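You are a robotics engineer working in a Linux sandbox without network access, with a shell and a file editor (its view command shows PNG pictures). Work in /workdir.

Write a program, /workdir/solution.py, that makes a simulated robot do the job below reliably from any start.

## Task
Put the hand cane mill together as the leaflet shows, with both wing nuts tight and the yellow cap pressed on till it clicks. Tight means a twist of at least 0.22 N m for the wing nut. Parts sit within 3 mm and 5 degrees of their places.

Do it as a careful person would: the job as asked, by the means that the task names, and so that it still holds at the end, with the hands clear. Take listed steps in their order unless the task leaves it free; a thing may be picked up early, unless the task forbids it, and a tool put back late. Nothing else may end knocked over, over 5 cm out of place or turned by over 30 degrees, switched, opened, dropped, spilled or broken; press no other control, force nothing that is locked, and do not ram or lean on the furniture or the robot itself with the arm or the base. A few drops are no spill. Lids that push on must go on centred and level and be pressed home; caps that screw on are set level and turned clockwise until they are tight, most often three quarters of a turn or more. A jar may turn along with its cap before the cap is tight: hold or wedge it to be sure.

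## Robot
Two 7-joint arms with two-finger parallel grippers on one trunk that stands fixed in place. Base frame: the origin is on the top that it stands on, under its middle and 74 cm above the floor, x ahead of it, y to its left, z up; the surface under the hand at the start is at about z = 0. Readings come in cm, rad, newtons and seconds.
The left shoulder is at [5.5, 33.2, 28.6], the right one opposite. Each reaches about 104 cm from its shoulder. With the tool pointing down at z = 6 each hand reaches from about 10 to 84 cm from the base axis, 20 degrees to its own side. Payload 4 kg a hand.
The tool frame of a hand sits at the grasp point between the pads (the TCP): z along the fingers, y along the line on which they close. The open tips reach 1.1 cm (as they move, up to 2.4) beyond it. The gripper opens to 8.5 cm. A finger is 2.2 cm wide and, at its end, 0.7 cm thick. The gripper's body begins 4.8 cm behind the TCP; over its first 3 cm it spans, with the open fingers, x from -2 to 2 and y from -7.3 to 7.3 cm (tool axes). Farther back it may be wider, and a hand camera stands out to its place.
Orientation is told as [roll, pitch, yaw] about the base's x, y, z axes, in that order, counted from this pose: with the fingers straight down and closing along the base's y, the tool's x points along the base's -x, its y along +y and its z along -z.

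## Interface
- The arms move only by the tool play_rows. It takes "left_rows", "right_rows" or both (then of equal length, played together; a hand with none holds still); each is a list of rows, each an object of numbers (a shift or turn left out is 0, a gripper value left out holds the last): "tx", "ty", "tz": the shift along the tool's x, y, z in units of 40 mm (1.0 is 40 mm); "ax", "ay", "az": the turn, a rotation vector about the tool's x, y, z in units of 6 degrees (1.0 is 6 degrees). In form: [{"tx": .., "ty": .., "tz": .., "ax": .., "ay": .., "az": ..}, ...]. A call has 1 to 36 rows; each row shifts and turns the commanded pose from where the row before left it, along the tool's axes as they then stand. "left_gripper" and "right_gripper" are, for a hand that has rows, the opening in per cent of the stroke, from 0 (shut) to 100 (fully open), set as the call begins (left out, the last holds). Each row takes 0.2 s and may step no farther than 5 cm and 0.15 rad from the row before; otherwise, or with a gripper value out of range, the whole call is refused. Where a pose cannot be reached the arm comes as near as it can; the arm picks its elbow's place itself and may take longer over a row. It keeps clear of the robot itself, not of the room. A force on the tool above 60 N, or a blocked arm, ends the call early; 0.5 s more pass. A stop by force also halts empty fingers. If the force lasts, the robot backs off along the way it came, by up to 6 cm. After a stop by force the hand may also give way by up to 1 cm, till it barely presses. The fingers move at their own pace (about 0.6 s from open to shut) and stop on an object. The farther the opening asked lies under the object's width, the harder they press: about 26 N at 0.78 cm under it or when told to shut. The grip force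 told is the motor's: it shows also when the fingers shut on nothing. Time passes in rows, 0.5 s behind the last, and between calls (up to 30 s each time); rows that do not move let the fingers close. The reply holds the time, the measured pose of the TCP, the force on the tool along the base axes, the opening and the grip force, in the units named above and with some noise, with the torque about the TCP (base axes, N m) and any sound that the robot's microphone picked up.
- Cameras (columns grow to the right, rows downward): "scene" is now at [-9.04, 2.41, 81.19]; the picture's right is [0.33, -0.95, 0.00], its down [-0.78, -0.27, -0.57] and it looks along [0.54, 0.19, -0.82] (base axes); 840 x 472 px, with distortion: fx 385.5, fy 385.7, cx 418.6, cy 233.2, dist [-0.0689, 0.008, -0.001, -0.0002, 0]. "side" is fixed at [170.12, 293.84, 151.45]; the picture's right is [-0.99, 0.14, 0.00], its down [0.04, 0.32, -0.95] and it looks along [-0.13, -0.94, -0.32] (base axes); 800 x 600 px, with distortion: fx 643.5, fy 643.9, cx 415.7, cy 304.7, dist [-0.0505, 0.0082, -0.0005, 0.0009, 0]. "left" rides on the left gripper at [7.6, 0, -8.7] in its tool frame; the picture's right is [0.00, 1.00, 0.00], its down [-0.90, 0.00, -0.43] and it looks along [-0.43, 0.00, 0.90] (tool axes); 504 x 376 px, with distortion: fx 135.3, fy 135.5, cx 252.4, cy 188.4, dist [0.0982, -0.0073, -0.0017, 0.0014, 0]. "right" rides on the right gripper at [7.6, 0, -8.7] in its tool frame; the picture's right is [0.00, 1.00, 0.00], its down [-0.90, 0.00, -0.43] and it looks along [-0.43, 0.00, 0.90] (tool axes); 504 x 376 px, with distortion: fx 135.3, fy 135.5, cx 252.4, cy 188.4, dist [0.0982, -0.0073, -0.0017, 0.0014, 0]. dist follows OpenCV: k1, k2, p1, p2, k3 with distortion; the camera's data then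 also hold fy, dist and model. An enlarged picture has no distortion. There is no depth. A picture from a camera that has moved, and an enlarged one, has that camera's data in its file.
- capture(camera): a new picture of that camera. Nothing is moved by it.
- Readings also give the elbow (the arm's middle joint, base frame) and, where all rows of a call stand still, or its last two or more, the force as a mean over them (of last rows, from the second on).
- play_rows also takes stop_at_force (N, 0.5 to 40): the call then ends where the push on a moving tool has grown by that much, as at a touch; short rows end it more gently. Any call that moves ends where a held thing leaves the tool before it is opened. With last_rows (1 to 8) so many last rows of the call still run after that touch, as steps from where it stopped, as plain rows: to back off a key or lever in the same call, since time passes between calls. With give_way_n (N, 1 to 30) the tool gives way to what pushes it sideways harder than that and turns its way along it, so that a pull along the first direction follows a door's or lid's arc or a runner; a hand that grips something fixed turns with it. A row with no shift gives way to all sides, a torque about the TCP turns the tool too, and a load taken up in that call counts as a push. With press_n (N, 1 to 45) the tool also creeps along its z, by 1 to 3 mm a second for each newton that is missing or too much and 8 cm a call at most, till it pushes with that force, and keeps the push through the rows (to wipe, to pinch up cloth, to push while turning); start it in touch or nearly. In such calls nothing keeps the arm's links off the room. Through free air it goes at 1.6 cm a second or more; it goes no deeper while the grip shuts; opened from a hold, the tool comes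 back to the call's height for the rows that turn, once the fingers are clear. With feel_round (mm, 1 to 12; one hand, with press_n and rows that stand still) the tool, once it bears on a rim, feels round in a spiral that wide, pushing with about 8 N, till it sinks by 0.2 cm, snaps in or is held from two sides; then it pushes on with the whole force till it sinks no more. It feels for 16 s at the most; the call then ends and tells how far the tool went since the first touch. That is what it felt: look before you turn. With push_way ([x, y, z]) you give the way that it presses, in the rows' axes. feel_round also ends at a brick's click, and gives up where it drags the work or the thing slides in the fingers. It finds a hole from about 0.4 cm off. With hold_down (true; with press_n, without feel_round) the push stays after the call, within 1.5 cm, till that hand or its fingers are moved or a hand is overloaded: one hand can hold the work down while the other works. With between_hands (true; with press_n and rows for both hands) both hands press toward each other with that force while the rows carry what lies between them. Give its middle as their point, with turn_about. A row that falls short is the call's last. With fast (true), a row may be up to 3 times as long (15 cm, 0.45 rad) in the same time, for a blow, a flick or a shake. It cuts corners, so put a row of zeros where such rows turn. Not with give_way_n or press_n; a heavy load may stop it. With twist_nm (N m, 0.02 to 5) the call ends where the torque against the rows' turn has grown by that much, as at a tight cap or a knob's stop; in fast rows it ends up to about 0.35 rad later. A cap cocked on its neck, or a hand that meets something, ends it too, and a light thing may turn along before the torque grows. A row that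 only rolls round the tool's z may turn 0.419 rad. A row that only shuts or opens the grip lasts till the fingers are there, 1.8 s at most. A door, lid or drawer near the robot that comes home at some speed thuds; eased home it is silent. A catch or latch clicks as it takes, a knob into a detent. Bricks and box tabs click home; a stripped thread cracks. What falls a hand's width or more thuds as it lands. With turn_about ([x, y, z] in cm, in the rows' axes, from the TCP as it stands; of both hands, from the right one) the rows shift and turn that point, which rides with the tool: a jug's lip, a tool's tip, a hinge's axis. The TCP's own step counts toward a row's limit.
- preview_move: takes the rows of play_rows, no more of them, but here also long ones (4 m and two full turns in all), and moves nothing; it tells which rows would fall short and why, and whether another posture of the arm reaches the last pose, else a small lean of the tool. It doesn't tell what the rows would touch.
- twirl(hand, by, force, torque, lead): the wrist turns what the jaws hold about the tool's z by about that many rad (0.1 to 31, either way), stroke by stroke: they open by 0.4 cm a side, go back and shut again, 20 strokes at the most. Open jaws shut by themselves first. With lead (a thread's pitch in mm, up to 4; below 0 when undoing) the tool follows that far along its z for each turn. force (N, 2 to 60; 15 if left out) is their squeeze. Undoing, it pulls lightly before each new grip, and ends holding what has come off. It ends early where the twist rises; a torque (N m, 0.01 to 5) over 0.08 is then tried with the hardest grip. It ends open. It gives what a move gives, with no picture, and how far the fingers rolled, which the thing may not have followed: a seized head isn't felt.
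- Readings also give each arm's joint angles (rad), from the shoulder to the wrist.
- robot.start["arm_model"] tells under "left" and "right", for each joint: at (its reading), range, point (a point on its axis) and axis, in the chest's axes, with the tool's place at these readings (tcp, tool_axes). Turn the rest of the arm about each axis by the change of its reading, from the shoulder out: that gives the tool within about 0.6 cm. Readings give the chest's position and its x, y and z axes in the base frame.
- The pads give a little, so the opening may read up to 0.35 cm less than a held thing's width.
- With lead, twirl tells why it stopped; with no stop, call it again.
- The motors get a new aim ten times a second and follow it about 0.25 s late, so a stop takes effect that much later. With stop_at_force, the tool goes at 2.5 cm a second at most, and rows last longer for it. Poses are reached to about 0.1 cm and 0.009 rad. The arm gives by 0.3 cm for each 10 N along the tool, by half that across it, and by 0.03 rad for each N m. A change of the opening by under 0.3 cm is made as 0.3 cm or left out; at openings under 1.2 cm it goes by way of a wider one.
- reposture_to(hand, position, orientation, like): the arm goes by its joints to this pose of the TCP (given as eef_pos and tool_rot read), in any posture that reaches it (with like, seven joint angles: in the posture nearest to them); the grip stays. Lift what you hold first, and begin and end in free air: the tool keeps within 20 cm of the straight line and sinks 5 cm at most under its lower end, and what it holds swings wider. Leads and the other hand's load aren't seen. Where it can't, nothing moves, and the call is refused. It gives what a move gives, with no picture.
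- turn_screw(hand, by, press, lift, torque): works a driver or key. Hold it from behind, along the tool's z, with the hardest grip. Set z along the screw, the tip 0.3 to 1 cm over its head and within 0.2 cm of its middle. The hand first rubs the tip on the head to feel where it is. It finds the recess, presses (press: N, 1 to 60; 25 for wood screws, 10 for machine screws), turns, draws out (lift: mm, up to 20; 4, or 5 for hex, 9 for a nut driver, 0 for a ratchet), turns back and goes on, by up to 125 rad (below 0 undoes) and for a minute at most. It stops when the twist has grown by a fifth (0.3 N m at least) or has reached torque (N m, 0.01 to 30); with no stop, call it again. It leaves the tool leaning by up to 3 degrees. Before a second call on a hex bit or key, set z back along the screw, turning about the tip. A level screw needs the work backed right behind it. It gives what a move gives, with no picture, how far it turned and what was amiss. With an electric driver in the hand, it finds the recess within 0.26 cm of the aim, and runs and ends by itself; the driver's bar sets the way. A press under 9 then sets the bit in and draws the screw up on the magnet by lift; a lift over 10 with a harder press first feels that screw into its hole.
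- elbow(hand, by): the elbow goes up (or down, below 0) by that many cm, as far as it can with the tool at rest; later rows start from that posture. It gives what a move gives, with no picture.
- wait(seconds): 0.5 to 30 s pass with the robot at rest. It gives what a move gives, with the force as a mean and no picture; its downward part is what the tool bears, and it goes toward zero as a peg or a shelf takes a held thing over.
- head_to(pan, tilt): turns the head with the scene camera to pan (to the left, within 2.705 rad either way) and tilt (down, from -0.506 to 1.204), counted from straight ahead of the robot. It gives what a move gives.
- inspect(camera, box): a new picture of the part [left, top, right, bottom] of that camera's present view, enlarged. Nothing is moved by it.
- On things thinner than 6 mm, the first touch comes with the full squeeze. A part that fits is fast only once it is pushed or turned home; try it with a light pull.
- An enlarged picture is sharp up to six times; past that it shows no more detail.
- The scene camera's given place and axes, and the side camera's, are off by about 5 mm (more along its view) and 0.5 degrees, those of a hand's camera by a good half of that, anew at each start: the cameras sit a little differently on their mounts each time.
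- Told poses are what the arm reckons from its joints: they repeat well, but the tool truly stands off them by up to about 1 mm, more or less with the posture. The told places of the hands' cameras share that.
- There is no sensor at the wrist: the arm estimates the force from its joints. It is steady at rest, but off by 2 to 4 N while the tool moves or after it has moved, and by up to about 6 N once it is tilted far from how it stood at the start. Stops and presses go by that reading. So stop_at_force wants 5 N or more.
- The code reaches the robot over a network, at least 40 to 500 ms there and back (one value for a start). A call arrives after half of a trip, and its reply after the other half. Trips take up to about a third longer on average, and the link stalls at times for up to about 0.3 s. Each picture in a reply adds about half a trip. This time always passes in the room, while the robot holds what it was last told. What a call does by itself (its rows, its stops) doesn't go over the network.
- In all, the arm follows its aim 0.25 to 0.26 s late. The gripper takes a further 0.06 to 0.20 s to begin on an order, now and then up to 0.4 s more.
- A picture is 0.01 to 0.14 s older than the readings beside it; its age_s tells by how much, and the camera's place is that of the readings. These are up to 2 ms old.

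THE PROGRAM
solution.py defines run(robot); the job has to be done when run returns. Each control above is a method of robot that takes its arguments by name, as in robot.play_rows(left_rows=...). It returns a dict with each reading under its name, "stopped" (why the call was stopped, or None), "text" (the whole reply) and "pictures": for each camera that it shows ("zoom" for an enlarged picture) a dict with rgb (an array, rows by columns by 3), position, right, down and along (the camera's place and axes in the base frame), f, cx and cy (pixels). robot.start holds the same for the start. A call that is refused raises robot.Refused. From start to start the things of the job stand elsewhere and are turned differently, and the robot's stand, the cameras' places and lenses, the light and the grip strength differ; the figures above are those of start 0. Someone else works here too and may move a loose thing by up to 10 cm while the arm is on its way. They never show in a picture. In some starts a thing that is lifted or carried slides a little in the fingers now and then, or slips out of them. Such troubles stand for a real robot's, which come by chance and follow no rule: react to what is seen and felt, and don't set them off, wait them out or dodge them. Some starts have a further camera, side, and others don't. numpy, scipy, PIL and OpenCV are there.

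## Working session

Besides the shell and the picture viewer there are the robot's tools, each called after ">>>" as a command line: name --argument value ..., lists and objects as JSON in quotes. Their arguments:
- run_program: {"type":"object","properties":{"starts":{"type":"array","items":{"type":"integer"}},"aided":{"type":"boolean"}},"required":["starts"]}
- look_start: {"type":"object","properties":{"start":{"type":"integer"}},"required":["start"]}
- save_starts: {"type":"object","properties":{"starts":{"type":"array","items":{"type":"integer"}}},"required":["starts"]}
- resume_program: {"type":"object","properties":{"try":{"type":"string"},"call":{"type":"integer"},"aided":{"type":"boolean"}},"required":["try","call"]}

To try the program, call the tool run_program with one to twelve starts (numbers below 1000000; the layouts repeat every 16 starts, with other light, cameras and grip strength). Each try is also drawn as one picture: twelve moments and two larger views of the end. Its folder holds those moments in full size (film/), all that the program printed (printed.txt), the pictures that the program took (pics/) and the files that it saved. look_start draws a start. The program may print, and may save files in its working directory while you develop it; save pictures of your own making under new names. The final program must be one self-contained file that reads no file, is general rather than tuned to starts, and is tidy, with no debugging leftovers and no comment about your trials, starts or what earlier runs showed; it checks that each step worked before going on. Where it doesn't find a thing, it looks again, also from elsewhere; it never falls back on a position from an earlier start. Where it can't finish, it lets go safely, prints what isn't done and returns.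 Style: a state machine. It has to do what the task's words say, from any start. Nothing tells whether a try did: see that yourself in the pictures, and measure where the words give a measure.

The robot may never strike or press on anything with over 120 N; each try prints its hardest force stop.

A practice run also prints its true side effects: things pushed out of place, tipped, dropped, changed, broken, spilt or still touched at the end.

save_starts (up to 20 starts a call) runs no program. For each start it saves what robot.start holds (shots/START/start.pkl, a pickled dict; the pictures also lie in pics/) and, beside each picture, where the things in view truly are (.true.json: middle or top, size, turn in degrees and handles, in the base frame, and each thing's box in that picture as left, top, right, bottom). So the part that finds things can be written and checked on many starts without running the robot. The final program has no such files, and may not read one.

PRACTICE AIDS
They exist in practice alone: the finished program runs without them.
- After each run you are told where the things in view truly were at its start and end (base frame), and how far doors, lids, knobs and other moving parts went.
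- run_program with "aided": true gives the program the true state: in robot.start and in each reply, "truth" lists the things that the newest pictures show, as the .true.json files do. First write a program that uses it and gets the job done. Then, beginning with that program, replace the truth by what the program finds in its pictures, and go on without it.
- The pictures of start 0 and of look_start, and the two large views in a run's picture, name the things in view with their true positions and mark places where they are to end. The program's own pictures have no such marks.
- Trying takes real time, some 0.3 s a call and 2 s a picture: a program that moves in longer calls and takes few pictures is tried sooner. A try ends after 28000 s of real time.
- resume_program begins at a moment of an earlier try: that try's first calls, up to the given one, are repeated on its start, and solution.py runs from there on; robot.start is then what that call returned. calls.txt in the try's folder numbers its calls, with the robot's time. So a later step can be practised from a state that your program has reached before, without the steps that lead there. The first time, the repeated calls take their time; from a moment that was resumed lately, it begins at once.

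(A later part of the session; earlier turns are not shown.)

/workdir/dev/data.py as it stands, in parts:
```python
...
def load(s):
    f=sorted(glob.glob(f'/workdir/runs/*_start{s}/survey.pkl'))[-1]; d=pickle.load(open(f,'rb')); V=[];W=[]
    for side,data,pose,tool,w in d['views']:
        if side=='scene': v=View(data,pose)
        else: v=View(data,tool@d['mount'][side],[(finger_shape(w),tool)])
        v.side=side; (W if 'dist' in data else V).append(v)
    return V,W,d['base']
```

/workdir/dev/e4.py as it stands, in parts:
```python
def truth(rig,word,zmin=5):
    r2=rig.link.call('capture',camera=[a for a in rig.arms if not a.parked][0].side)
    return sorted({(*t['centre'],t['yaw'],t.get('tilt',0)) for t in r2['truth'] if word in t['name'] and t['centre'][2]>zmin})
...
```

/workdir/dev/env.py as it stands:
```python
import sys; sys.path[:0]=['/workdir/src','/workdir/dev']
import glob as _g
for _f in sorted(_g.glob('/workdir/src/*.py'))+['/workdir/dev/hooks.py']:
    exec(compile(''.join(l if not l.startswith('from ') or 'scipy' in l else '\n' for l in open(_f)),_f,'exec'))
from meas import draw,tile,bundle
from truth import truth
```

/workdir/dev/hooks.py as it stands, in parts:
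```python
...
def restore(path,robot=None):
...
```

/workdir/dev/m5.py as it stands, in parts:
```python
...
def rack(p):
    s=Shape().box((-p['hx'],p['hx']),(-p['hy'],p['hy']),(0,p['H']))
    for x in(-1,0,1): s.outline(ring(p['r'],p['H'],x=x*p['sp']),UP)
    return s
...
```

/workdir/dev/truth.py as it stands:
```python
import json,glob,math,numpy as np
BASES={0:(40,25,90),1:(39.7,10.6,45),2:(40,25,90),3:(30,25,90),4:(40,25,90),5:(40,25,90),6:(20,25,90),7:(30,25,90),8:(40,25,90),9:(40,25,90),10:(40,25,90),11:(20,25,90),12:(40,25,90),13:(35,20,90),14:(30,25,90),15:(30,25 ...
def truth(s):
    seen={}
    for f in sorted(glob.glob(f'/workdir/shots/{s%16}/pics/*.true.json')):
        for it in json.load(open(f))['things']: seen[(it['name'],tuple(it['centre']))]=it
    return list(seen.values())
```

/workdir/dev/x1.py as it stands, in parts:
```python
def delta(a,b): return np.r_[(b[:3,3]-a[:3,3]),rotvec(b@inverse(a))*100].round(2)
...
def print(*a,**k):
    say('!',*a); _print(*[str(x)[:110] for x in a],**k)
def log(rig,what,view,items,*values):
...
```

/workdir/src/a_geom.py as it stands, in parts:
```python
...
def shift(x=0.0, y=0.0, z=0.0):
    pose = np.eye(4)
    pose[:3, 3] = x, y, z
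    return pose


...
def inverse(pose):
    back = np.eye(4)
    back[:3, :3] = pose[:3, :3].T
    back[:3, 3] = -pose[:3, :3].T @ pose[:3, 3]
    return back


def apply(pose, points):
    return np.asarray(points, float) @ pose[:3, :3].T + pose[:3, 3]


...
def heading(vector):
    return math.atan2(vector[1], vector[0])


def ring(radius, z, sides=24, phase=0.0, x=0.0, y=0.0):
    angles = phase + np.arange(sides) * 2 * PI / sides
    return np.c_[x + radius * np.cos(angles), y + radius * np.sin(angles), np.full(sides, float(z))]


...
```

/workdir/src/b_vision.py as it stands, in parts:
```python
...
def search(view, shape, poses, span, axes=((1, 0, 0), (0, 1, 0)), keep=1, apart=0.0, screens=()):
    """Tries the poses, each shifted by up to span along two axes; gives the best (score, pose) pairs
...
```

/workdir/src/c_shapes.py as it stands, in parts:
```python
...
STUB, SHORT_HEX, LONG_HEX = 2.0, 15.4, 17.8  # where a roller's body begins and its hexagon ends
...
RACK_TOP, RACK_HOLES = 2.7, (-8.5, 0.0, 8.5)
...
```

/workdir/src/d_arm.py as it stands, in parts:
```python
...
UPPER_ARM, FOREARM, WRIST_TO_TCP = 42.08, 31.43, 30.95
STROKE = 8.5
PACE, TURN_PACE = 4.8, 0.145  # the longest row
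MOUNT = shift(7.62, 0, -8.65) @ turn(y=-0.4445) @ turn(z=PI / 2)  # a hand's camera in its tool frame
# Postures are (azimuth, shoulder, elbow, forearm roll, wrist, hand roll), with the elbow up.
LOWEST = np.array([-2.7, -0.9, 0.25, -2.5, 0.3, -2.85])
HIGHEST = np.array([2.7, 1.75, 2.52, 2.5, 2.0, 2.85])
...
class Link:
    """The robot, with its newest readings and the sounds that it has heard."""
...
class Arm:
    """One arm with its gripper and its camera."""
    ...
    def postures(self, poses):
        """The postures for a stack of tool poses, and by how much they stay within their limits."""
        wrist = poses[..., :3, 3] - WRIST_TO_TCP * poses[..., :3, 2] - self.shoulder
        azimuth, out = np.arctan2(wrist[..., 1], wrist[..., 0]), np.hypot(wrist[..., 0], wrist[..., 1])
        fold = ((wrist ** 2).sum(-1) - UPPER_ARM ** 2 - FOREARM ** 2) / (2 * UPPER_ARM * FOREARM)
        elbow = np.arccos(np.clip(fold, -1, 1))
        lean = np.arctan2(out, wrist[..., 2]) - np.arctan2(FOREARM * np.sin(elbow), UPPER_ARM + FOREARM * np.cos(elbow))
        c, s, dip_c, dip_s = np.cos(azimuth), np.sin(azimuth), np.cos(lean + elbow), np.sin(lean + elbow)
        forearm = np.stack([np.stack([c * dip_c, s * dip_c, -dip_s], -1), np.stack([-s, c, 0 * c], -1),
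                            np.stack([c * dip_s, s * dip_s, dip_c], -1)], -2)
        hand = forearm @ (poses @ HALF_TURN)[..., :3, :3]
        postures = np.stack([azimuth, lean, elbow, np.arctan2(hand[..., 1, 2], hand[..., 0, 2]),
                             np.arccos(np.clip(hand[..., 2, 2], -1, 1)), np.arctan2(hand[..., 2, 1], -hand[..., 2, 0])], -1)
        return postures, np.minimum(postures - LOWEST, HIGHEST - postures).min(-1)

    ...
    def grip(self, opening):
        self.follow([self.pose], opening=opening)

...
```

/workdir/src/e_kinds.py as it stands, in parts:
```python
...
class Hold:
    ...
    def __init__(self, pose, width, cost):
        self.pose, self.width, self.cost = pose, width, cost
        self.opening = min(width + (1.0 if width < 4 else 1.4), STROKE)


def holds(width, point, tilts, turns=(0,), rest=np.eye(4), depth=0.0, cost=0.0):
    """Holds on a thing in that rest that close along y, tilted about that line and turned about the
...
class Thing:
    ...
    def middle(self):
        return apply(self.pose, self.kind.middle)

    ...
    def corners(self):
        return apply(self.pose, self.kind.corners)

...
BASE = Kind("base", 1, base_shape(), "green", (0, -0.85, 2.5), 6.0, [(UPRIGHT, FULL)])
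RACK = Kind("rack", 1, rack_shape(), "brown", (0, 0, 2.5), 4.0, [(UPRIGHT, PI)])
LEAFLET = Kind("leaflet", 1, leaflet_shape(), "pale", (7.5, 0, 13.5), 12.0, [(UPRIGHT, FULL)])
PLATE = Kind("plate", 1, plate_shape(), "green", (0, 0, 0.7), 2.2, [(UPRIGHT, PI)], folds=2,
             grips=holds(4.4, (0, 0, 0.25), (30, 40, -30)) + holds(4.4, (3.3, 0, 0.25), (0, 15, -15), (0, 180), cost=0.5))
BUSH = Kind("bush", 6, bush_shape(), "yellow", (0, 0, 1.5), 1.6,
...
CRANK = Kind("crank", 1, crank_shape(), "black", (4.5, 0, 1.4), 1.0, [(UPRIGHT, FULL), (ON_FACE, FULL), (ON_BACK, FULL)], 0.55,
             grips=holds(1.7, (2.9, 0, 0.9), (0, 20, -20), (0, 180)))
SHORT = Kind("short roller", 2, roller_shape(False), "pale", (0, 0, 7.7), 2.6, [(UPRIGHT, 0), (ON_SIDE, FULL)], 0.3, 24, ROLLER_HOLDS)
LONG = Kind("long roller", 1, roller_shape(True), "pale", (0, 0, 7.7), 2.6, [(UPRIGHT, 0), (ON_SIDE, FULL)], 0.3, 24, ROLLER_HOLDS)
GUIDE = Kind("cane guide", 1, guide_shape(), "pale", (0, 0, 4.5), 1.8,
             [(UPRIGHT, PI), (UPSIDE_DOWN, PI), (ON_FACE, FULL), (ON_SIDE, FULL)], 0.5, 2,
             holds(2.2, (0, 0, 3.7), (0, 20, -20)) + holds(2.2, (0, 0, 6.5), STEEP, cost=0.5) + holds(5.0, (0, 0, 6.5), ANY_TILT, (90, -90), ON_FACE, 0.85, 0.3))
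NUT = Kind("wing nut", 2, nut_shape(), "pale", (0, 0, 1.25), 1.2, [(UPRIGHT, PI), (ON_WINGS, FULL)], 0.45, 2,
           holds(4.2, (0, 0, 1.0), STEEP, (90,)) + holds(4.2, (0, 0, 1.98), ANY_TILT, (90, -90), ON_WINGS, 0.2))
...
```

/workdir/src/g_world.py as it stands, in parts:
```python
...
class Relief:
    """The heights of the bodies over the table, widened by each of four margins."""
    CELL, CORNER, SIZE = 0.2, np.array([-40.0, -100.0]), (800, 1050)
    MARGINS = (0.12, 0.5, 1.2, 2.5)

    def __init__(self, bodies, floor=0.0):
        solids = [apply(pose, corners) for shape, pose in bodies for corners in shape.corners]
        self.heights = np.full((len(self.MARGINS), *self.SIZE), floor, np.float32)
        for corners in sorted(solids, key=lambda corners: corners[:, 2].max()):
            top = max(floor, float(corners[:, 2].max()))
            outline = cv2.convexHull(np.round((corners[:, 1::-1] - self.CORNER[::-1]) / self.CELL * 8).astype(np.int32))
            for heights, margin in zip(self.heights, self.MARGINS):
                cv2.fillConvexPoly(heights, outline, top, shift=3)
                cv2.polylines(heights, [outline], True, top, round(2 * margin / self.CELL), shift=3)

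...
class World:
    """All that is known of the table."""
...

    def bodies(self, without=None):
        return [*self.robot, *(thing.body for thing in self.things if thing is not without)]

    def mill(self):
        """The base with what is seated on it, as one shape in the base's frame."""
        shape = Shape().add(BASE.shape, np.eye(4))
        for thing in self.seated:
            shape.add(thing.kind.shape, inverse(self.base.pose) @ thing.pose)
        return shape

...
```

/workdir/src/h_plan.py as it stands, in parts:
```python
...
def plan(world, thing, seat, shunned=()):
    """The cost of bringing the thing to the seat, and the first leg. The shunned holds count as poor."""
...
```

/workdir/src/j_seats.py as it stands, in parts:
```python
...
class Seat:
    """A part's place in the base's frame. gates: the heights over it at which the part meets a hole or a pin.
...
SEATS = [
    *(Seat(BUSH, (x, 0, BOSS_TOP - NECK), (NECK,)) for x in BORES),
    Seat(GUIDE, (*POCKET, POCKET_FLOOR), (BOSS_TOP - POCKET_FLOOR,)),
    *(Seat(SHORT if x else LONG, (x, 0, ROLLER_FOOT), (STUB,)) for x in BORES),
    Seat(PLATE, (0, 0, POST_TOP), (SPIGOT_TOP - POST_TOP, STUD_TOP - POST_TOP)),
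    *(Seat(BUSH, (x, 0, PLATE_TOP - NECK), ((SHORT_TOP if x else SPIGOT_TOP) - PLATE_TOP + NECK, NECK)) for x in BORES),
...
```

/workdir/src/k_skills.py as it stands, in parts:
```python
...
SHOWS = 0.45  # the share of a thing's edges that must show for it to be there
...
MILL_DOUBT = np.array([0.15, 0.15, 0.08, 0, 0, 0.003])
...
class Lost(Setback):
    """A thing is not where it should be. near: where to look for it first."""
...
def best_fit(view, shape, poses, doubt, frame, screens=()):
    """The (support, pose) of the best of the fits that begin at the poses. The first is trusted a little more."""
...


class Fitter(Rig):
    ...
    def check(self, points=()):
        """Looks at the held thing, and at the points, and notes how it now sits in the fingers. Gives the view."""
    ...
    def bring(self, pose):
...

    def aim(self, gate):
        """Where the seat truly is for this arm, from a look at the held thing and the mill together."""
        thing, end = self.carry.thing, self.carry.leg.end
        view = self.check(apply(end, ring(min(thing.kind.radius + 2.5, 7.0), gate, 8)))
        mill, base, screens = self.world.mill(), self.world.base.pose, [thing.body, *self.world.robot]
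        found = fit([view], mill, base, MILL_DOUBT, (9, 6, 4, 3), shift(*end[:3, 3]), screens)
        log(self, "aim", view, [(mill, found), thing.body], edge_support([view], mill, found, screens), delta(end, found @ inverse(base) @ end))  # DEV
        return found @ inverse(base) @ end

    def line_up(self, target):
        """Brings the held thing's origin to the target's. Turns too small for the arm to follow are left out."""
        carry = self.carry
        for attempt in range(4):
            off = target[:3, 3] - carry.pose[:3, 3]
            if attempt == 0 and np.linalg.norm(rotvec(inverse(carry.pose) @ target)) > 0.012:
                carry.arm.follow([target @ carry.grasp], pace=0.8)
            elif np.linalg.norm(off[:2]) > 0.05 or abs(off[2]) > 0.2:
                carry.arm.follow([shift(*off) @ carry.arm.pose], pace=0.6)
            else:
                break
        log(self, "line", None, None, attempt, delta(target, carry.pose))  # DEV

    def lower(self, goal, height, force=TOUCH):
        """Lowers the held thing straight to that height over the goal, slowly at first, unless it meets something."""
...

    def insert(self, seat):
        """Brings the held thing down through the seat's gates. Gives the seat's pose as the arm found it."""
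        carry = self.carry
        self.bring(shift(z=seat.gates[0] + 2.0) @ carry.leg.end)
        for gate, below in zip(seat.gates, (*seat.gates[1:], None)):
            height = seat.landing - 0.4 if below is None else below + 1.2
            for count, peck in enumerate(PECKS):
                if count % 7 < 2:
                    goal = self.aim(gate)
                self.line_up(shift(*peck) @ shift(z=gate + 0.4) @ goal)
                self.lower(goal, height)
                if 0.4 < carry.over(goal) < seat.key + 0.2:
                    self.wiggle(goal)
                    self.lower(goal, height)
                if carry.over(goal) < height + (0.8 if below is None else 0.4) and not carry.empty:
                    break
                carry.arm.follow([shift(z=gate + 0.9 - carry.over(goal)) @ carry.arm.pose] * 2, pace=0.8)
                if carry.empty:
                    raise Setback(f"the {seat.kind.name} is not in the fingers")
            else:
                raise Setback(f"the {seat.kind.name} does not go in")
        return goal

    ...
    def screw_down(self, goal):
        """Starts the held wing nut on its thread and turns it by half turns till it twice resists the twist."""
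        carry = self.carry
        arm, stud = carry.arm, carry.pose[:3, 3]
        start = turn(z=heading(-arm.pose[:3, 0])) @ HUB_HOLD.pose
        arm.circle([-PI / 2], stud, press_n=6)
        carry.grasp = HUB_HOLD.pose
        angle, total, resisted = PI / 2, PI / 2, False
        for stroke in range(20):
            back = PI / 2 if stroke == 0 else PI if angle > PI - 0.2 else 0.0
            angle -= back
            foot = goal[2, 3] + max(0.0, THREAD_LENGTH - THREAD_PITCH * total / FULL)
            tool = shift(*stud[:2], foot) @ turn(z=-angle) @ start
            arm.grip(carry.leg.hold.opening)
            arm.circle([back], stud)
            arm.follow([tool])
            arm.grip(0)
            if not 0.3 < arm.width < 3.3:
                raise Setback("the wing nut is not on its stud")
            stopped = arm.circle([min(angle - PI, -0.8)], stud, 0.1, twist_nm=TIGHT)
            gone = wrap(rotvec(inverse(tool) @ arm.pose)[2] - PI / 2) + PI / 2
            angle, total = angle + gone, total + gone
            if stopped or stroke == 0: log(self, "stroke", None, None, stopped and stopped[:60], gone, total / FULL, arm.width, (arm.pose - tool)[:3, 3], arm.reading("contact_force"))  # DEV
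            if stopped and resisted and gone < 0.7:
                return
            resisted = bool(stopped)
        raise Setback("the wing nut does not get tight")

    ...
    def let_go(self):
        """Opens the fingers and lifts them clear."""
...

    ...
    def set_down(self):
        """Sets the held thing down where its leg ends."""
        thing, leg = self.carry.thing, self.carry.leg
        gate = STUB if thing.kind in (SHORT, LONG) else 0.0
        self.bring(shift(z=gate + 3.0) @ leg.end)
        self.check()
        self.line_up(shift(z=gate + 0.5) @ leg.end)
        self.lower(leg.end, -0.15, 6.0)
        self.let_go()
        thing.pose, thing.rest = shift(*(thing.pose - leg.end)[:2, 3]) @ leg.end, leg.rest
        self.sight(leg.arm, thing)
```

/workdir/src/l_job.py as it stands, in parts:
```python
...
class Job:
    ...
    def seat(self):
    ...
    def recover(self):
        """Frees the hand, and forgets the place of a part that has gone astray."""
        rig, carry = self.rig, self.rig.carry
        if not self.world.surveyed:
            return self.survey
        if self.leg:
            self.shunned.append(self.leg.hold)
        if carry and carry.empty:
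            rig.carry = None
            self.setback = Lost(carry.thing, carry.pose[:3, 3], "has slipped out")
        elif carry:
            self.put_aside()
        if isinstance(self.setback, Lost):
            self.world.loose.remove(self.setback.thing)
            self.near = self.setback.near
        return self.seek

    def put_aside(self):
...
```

```bash
cd /workdir && python3 - <<'E'
s=open('src/d_arm.py').read()
s=s.replace('''        return postures, np.minimum(postures - LOWEST, HIGHEST - postures).min(-1)''','''        nearest = np.clip(-self.shoulder[0] * c - self.shoulder[1] * s, 0, out)
        off_mast = np.hypot(self.shoulder[0] + nearest * c, self.shoulder[1] + nearest * s) - MAST_BERTH
        return postures, np.minimum(np.minimum(postures - LOWEST, HIGHEST - postures).min(-1), off_mast / 20)''')
s=s.replace('''STROKE = 8.5
''','''STROKE = 8.5
MAST_BERTH = 12.0  # how far the links keep from the axis of the mast that bears the head
''')
open('src/d_arm.py','w').write(s)

s=open('src/e_kinds.py').read()
s=s.replace("self.opening = min(width + (1.0 if width < 4 else 1.4), STROKE)","self.opening = round(width + 0.8, 1)")
s=s.replace("grips=holds(4.4, (0, 0, 0.25), (30, 40, -30)) + holds(4.4, (3.3, 0, 0.25), (0, 15, -15), (0, 180), cost=0.5))",
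"grips=holds(4.4, (0, 0, 0.2), (28, 40, -28, -40)) + holds(4.4, (1.2, 0, 0.2), (20, -20, 35, -35), (0, 180), cost=0.7)\n             + holds(4.4, (3.0, 0, 0.2), (0, 20, -20), (0, 180), cost=3.0))")
open('src/e_kinds.py','w').write(s)

s=open('src/g_world.py').read()
s=s.replace("MARGINS = (0.12, 0.5, 1.2, 2.5)","MARGINS = (0.25, 0.6, 1.2, 2.5)").replace("round(2 * margin / self.CELL)","math.ceil(2 * margin / self.CELL - 0.01)")
open('src/g_world.py','w').write(s)

s=open('src/k_skills.py').read()
s=s.replace("arm.grip(carry.leg.hold.opening)\n            arm.circle","arm.grip(5.6)\n            arm.circle")
a=s.index('    def aim(self'); b=s.index('    def line_up')
s=s[:a]+'''    def aim(self, gate):
        """Where the leg truly ends for this arm, from a look at the held thing and the mill or rack together."""
        world, thing, leg = self.world, self.carry.thing, self.carry.leg
        view = self.check(apply(leg.end, ring(min(thing.kind.radius + 2.5, 7.0), gate, 8)))
        shape, pose = (world.mill(), world.base.pose) if leg.rest is None else world.rack.body
        screens = [thing.body, *world.robot]
        poses = [pose, *(place for _, place in search(view, shape, [pose], 0.6, screens=screens))]
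        support, found = best_fit(view, shape, poses, MILL_DOUBT, shift(*leg.end[:3, 3]), screens)
        log(self, "aim", view, [(shape, found), thing.body], support, delta(leg.end, found @ inverse(pose) @ leg.end))  # DEV
        if leg.rest is not None and support < 0.6 * SHOWS:
            raise Lost(world.rack, world.rack.middle, "is not where it was")
        return found @ inverse(pose) @ leg.end

'''+s[b:]
s=s.replace('''f"the {seat.kind.name} is not in''','''f"the {carry.thing.kind.name} is not in''').replace('''f"the {seat.kind.name} does not''','''f"the {carry.thing.kind.name} does not''')
a=s.index('        gate = STUB if'); b=s.index('        self.let_go()\n        thing.pose, thing.rest = shift')
s=s[:a]+'''        if thing.kind in (SHORT, LONG):
            self.insert(IN_RACK)
        else:
            self.bring(shift(z=3.0) @ leg.end)
            self.check()
            self.line_up(shift(z=0.5) @ leg.end)
            self.lower(leg.end, -0.15, 6.0)
'''+s[b:]
open('src/k_skills.py','w').write(s)
s=open('src/j_seats.py').read()
s+="IN_RACK = Seat(SHORT, (0, 0, RACK_TOP - STUB), (STUB,))  # where a roller that lay is stood up\n"
open('src/j_seats.py','w').write(s)
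s=open('src/l_job.py').read()
s=s.replace('''        elif carry:
            self.put_aside()
        if isinstance(self.setback, Lost):
            self.world.loose.remove(self.setback.thing)
''','''        elif carry:
            self.put_aside()
        if isinstance(self.setback, Lost):
            self.world.forget(self.setback.thing)
''')
open('src/l_job.py','w').write(s)
s=open('src/g_world.py').read()
s=s.replace('''    def bodies(self''','''    def forget(self, thing):
        self.loose = [other for other in self.loose if other is not thing]
        self.rack = None if thing is self.rack else self.rack

    def bodies(self''')
open('src/g_world.py','w').write(s)
E
cat dev/fake.py dev/t_plan.py
```

```text
import sys; sys.path[:0]=['/workdir/dev']
from data import *
from h_plan import *
import t_find,os
class FR:
    def __init__(s,n): s.start=pickle.load(open(f'/workdir/shots/{n}/start.pkl','rb'))
KN={k.name:k for k in (BASE,RACK,LEAFLET,*PARTS)}
def world(s):
    link=Link(FR(s)); W=World([Arm(link,'left'),Arm(link,'right')])
    f=f'/tmp/w{s}.pkl'
    if not os.path.exists(f):
        V,F,B,L=t_find.run(s); pickle.dump([(t.kind.name,t.pose,t.rest) for t in F+[B,L]],open(f,'wb'))
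    for n,p,r in pickle.load(open(f,'rb')):
        t=Thing(KN[n],p,r)
        if n in('base','rack','leaflet'): setattr(W,n,t)
        else: W.loose.append(t)
    W.surveyed=True
    return W
import sys; sys.path[:0]=['/workdir/dev']
from fake import *
import time
class Seat:
    def __init__(s,kind,x,y,z,rise=6,sweep=(0.,),upright=1.5,yaws=(0,)): s.kind,s.at,s.rise,s.sweep,s.upright,s.yaws=kind,shift(x,y,z),rise,sweep,upright,yaws
    def poses(s,w): return [w.base.pose@s.at@turn(z=a) for a in s.yaws]
S=[Seat(BUSH,x,0,3.3) for x in(0,-5.5,5.5)]+[Seat(GUIDE,*POCKET,2.6),Seat(LONG,0,0,3.6),Seat(SHORT,-5.5,0,3.6),Seat(SHORT,5.5,0,3.6),Seat(PLATE,0,0,14.2,11)]
S+=[Seat(BUSH,x,0,14.3,10) for x in(0,-5.5,5.5)]+[Seat(NUT,x,0,15.6,5,-np.arange(7)*PI/6,1000,np.arange(6)*PI/6) for x in(-12.5,12.5)]
S+=[Seat(GEAR,x,0,16.8,8,(-.55,0,.55)) for x in(0,-5.5,5.5)]+[Seat(CRANK,0,0,19.2,5,(-.55,0,.55)),Seat(CAP,0,0,21.35,upright=1000)]
for s in map(int,sys.argv[1:]):
    W=world(s); t0=time.time(); out=[]
    for seat in S:
        c=[t for t in W.loose if t.kind is seat.kind]
        if not c: out.append(seat.kind.name+' missing'); continue
        th=min(c,key=lambda t:plan(W,t,seat)[0]); o=seat.kind.name[:5]
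        for k in range(5):
            cost,leg=plan(W,th,seat)
            if not np.isfinite(cost): o+=' FAIL'; break
            tilt=lambda T:round(math.degrees(math.acos(min(1,-T[2,2]))))
            o+=f" {leg.arm.side[0]}{cost:.1f}({tilt(th.pose@leg.grasp)}>{tilt(leg.end@leg.grasp)})"
            th.pose=leg.end; th.rest=leg.rest
            if leg.rest is None: break
        W.loose.remove(th); th.pose=seat.poses(W)[0]; W.seated.append(th); out.append(o)
    print(s,round(time.time()-t0),'; '.join(out))
```

```bash
cd /workdir && cat > /tmp/a.py <<'E'
exec(open('/workdir/dev/env.py').read())
import glob
for s in (0,1,3):
    things,_,_=restore(sorted(glob.glob(f'runs/030_start{s}/*views.pkl'))[0])
    T=truth(s)
    for t in things:
        if t.kind in(BASE,): continue
        c=(t.corners.min(0)+t.corners.max(0))/2
        u=min(T,key=lambda u:np.linalg.norm((np.array(u['centre'])-c)[:2]))
        if t.rest or t.kind in(RACK,LEAFLET,CRANK,PLATE,GUIDE):
            print(s,t.kind.name,t.rest,u['name'],u['yaw'],u.get('tilt'),'x',round(math.degrees(heading(t.pose[:3,0]))),'z',round(math.degrees(heading(t.pose[:3,2]))),round(t.pose[2,2],2),(t.middle-u['centre']).round(1),u.get('size') if s==0 else '')
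print([(s,u['name'][:6],u['tilt'],u['yaw'],u['foot_top_z']) for s in range(16) for u in truth(s) if u.get('tilt',0)>5 and 'nut' not in u['name'] and 'leaf' not in u['name']])
print([len(truth(s)) for s in range(16)])
E
python3 /tmp/a.py; ls /tmp/w*.pkl
```

```text
0 rack 0 short-shaft roller -98.0 90 x 85 z -48 1.0 [-12.8  11.1  -0.1] [5.2, 5.2, 15.4]
0 leaflet 0 gear 158.0 0 x 178 z 25 1.0 [-27.    5.4  12.3] [5.3, 5.3, 2.4]
0 plate 0 bearing plate 94.0 0 x 94 z 90 1.0 [-0. -0.  0.] [29.0, 4.4, 1.4]
0 cane guide 0 cane guide 171.0 0 x -9 z -45 1.0 [ 0.  0. -0.] [5.0, 2.2, 9.0]
0 bush 2 flanged bush 155.0 64 x 56 z 56 0.45 [0.1 0.2 0.2] [3.2, 3.2, 2.5]
0 short roller 1 short-shaft roller -98.0 90 x -15 z -8 0.0 [ 0.1 -0.  -0.1] [5.2, 5.2, 15.4]
0 wing nut 1 gear 158.0 0 x 152 z 62 -0.39 [ 5.8  9.3 -0.5] [5.3, 5.3, 2.4]
0 wing nut 1 wing nut -136.0 113 x -137 z 133 -0.39 [ 0.  0. -0.] [4.2, 1.8, 2.5]
0 crank 0 crank 132.0 0 x -49 z 64 1.0 [-0.9  1.  -2.5] [13.4, 2.7, 7.8]
1 rack 0 flanged bush 6.0 0 x 45 z -111 1.0 [-0.6 13.4  1.2] 
1 leaflet 0 gear 84.0 0 x 131 z -37 1.0 [-17.3   7.   12.3] 
1 plate 0 bearing plate -139.0 0 x 41 z 65 1.0 [-0.1 -0.  -0. ] 
1 crank 0 crank -112.0 0 x -112 z 171 1.0 [ 0.4  1.  -2.5] 
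1 cane guide 0 cane guide 140.0 0 x 140 z -142 1.0 [-0.1 -0.  -0. ] 
1 bush 1 flanged bush -86.0 180 x -4 z -146 -1.0 [ 0.1 -0.  -0.3] 
1 short roller 1 short-shaft roller -126.0 90 x -89 z -36 0.0 [-0.   0.1 -0.1] 
1 wing nut 1 gear 131.0 0 x 75 z -15 -0.39 [-6.   5.  -0.5] 
1 wing nut 1 wing nut 39.0 113 x 38 z -52 -0.39 [-0.  0. -0.] 
3 rack 0 short-shaft roller -76.0 0 x 90 z 53 1.0 [-9.8  1.8 -5.2] 
3 leaflet 0 wing nut 38.0 113 x -178 z -144 1.0 [-22.2 -10.1  12.8] 
3 plate 0 bearing plate 88.0 0 x 88 z -124 1.0 [ 0.1  0.  -0. ] 
3 cane guide 0 cane guide -1.0 0 x 179 z -142 1.0 [0.1 0.  0. ] 
3 wing nut 1 wing nut 38.0 113 x 39 z -51 -0.39 [ 0.1  0.1 -0. ] 
3 crank 0 crank -67.0 0 x -67 z -42 1.0 [-0.3  0.9 -2.5] 
3 wing nut 1 gear -180.0 0 x -28 z -118 -0.39 [ 8.2  2.9 -0.5] 
[(0, 'flange', 64, 155.0, [-1.1, 3.7]), (0, 'short-', 90, -98.0, [-0.5, 5.6]), (1, 'flange', 180, -86.0, [0.0, 2.5]), (1, 'short-', 90, -126.0, [-1.1, 6.2]), (4, 'short-', 90, 72.0, [-1.1, 6.2]), (5, 'short-', 90, 7.0, [-0.3, 5.5]), (8, 'short-', 90, 6.0, [-0.5, 5.6]), (9, 'short-', 90, 93.0, [-0.5, 5.6]), (11, 'flange', 180, -146.0, [0.0, 2.5]), (11, 'short-', 90, 75.0, [-0.5, 5.6]), (11, 'long-s', 90, -126.0, [-1.1, 6.2]), (12, 'flange', 64, -41.0, [-1.1, 3.7]), (12, 'short-', 90, 176.0, [-1.1, 6.2]), (13, 'short-', 90, -86.0, [-0.5, 5.6])]
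[16, 16, 16, 16, 16, 16, 16, 16, 16, 16, 16, 16, 16, 16, 16, 16]
/tmp/w0.pkl
/tmp/w1.pkl
/tmp/w2.pkl
/tmp/w3.pkl
/tmp/w4.pkl
/tmp/w5.pkl
/tmp/w6.pkl
/tmp/w7.pkl
/tmp/w8.pkl
```

```bash
cd /workdir && cat > dev/t_plan.py <<'E'
exec(open('/workdir/dev/env.py').read())
import glob,time
class FR:
    def __init__(s,n): s.start=pickle.load(open(f'/workdir/shots/{n}/start.pkl','rb'))
def world(s):
    link=Link(FR(s)); W=World([Arm(link,'left'),Arm(link,'right')])
    f=[f for d in sorted(glob.glob('/workdir/runs/*_start*')) if int(d.split('start')[-1])%16==s for f in sorted(glob.glob(d+'/0[345]?_views.pkl'))[:1]]
    if not f: return None
    for t in restore(f[-1])[0]:
        if t.kind in(BASE,RACK,LEAFLET): setattr(W,t.kind.name,t)
        else: W.loose.append(t)
    W.surveyed=True
    return W
if __name__=='__main__':
  for s in map(int,sys.argv[1:]):
    W=world(s); t0=time.time(); out=[]
    if W is None: continue
    for seat in SEATS:
        c=[t for t in W.loose if t.kind is seat.kind]
        if not c: out.append(seat.kind.name+' missing'); continue
        th=min(c,key=lambda t:plan(W,t,seat)[0]); o=seat.kind.name[:5]; tot=None
        for k in range(5):
            cost,leg=plan(W,th,seat); tot=cost if tot is None else tot
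            if not np.isfinite(cost): o+=' FAIL'; break
            tilt=lambda T:round(math.degrees(math.acos(min(1,-T[2,2]))))
            o+=f" {leg.arm.side[0]}{cost:.1f}({tilt(th.pose@leg.grasp)}>{tilt(leg.end@leg.grasp)})"
            th.pose=leg.end; th.rest=leg.rest
            if leg.rest is None: break
        W.loose.remove(th); th.pose=seat.poses(W)[0]; W.seated.append(th)
        if tot>(7 if seat.kind is NUT else 2.5): out.append(o)
    print(s,'; '.join(out))
E
python3 dev/t_plan.py 0 1 3
```

```text
0 short l6.2(25>65) l0.0(0>0); plate FAIL; wing  l11.2(0>0) l7.2(47>66) l0.3(0>0); wing  FAIL; gear l4.0(40>40); cap l6.2(40>40) l1.2(0>0)
1 short l7.3(35>55) l0.3(20>20); plate FAIL; bush l8.0(55>35) l3.1(35>55); wing  l13.6(0>0) l9.6(47>66) l0.7(0>0); wing  l17.1(40>40) l10.9(47>66) l0.7(0>0)
3 plate l7.9(20>20); wing  l9.6(47>66) l1.2(0>0); wing  l14.1(20>20) l11.1(47>66) l2.2(0>0); gear l3.7(40>40); crank FAIL; cap l6.0(20>20) l1.9(0>0)
```

```bash
cd /workdir && cat > dev/t_map.py <<'E'
exec(open('/workdir/dev/t_plan.py').read().split("if __name__")[0])
ims=[]
for s in map(int,sys.argv[1:]):
    W=world(s); K=5.5; im=np.full((int(90*K*.8),int(130*K*.9),3),255,np.uint8)
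    P=lambda p:np.c_[(82-p[:,1])*K,(76-p[:,0])*K].astype(np.int32)
    if s%16==1: P=lambda p:np.c_[(72-p[:,1])*K,(90-p[:,0])*K].astype(np.int32)
    for sh,po in W.bodies():
        for c in sorted(sh.corners,key=lambda c:apply(po,c)[:,2].max()):
            q=apply(po,c); h=q[:,2].max(); g=int(max(0,220-h*14)); cv2.fillConvexPoly(im,cv2.convexHull(P(q)),(g,g,min(255,g+60)))
    for t in W.loose: cv2.putText(im,t.kind.name[:2]+(str(t.rest) if t.rest else ''),tuple(map(int,P(t.middle[None])[0]+8)),0,.4,(200,0,0))
    cv2.putText(im,str(s),(5,20),0,.8,(0,0,0)); ims.append(im)
while len(ims)%2: ims.append(ims[0]*0)
cv2.imwrite('/tmp/m.png',np.vstack([np.hstack(ims[k:k+2]) for k in range(0,len(ims),2)]))
E
python3 dev/t_map.py 0 1 3
```

```text
(no output)
```

View /tmp/m.png

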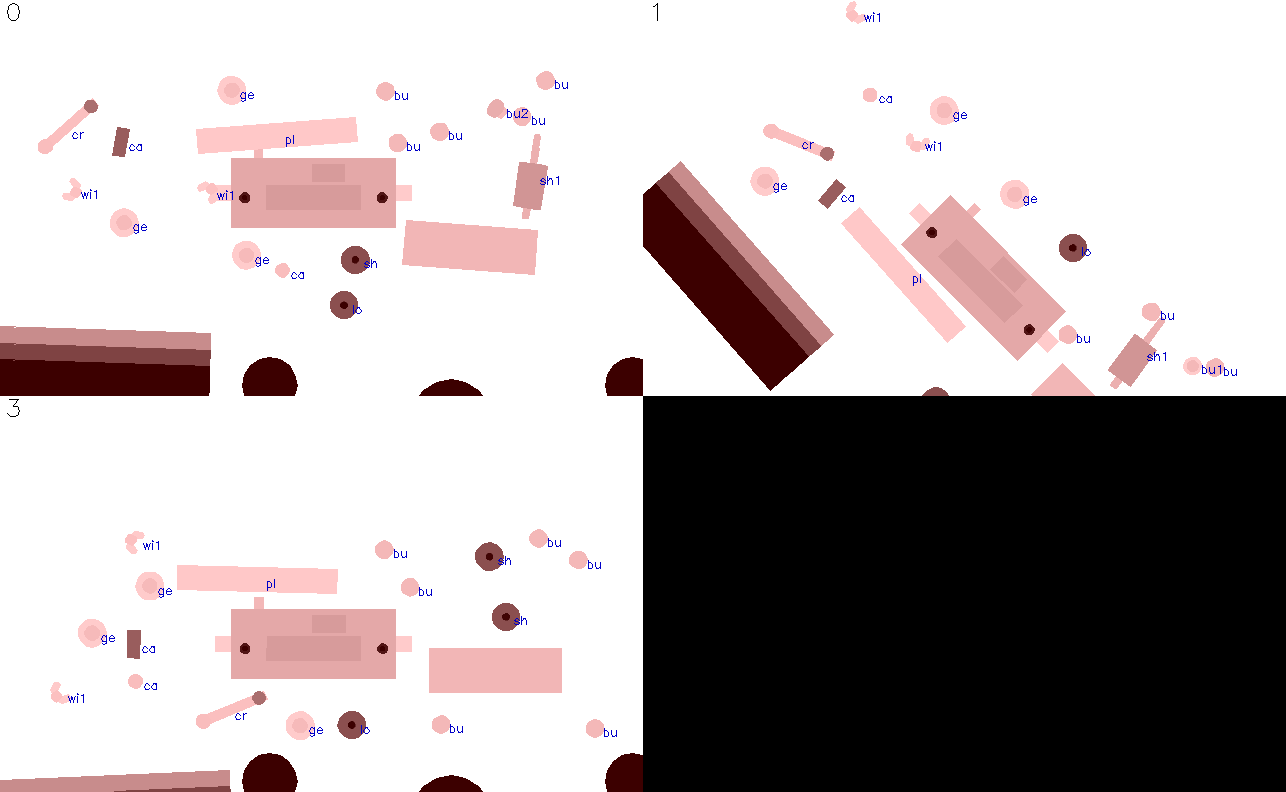

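```bash
cd /workdir && ls && wc -l src/* && ls dev && ls runs | tail -20
```

```text
dev
pics
runs
shots
solution.py
src
start0
  157 src/a_geom.py
  204 src/b_vision.py
  139 src/c_shapes.py
  182 src/d_arm.py
  109 src/e_kinds.py
  139 src/f_find.py
  119 src/g_world.py
   85 src/h_plan.py
  151 src/i_rig.py
   43 src/j_seats.py
  249 src/k_skills.py
  133 src/l_job.py
 1710 total
build.py
data.py
e1.py
e2.py
e3.py
e4.py
e5.py
env.py
exp_head.py
fake.py
hooks.py
kin.py
lib0.py
m1.py
m2.py
m3.py
m4.py
m5.py
m6.py
meas.py
mont.py
ov.py
r.py
res.sh
t_find.py
t_holds.py
t_map.py
t_plan.py
tri.py
truth.py
x1.py
015_start2
016_start2
017_start2
018_start2
019_start2
020_start2
021_start2
022_start2
023_start2
024_start2
025_start2
026_start2
027_start2
028_start2
029_start2
030_start0
030_start1
030_start3
030_start5
031_start0
```

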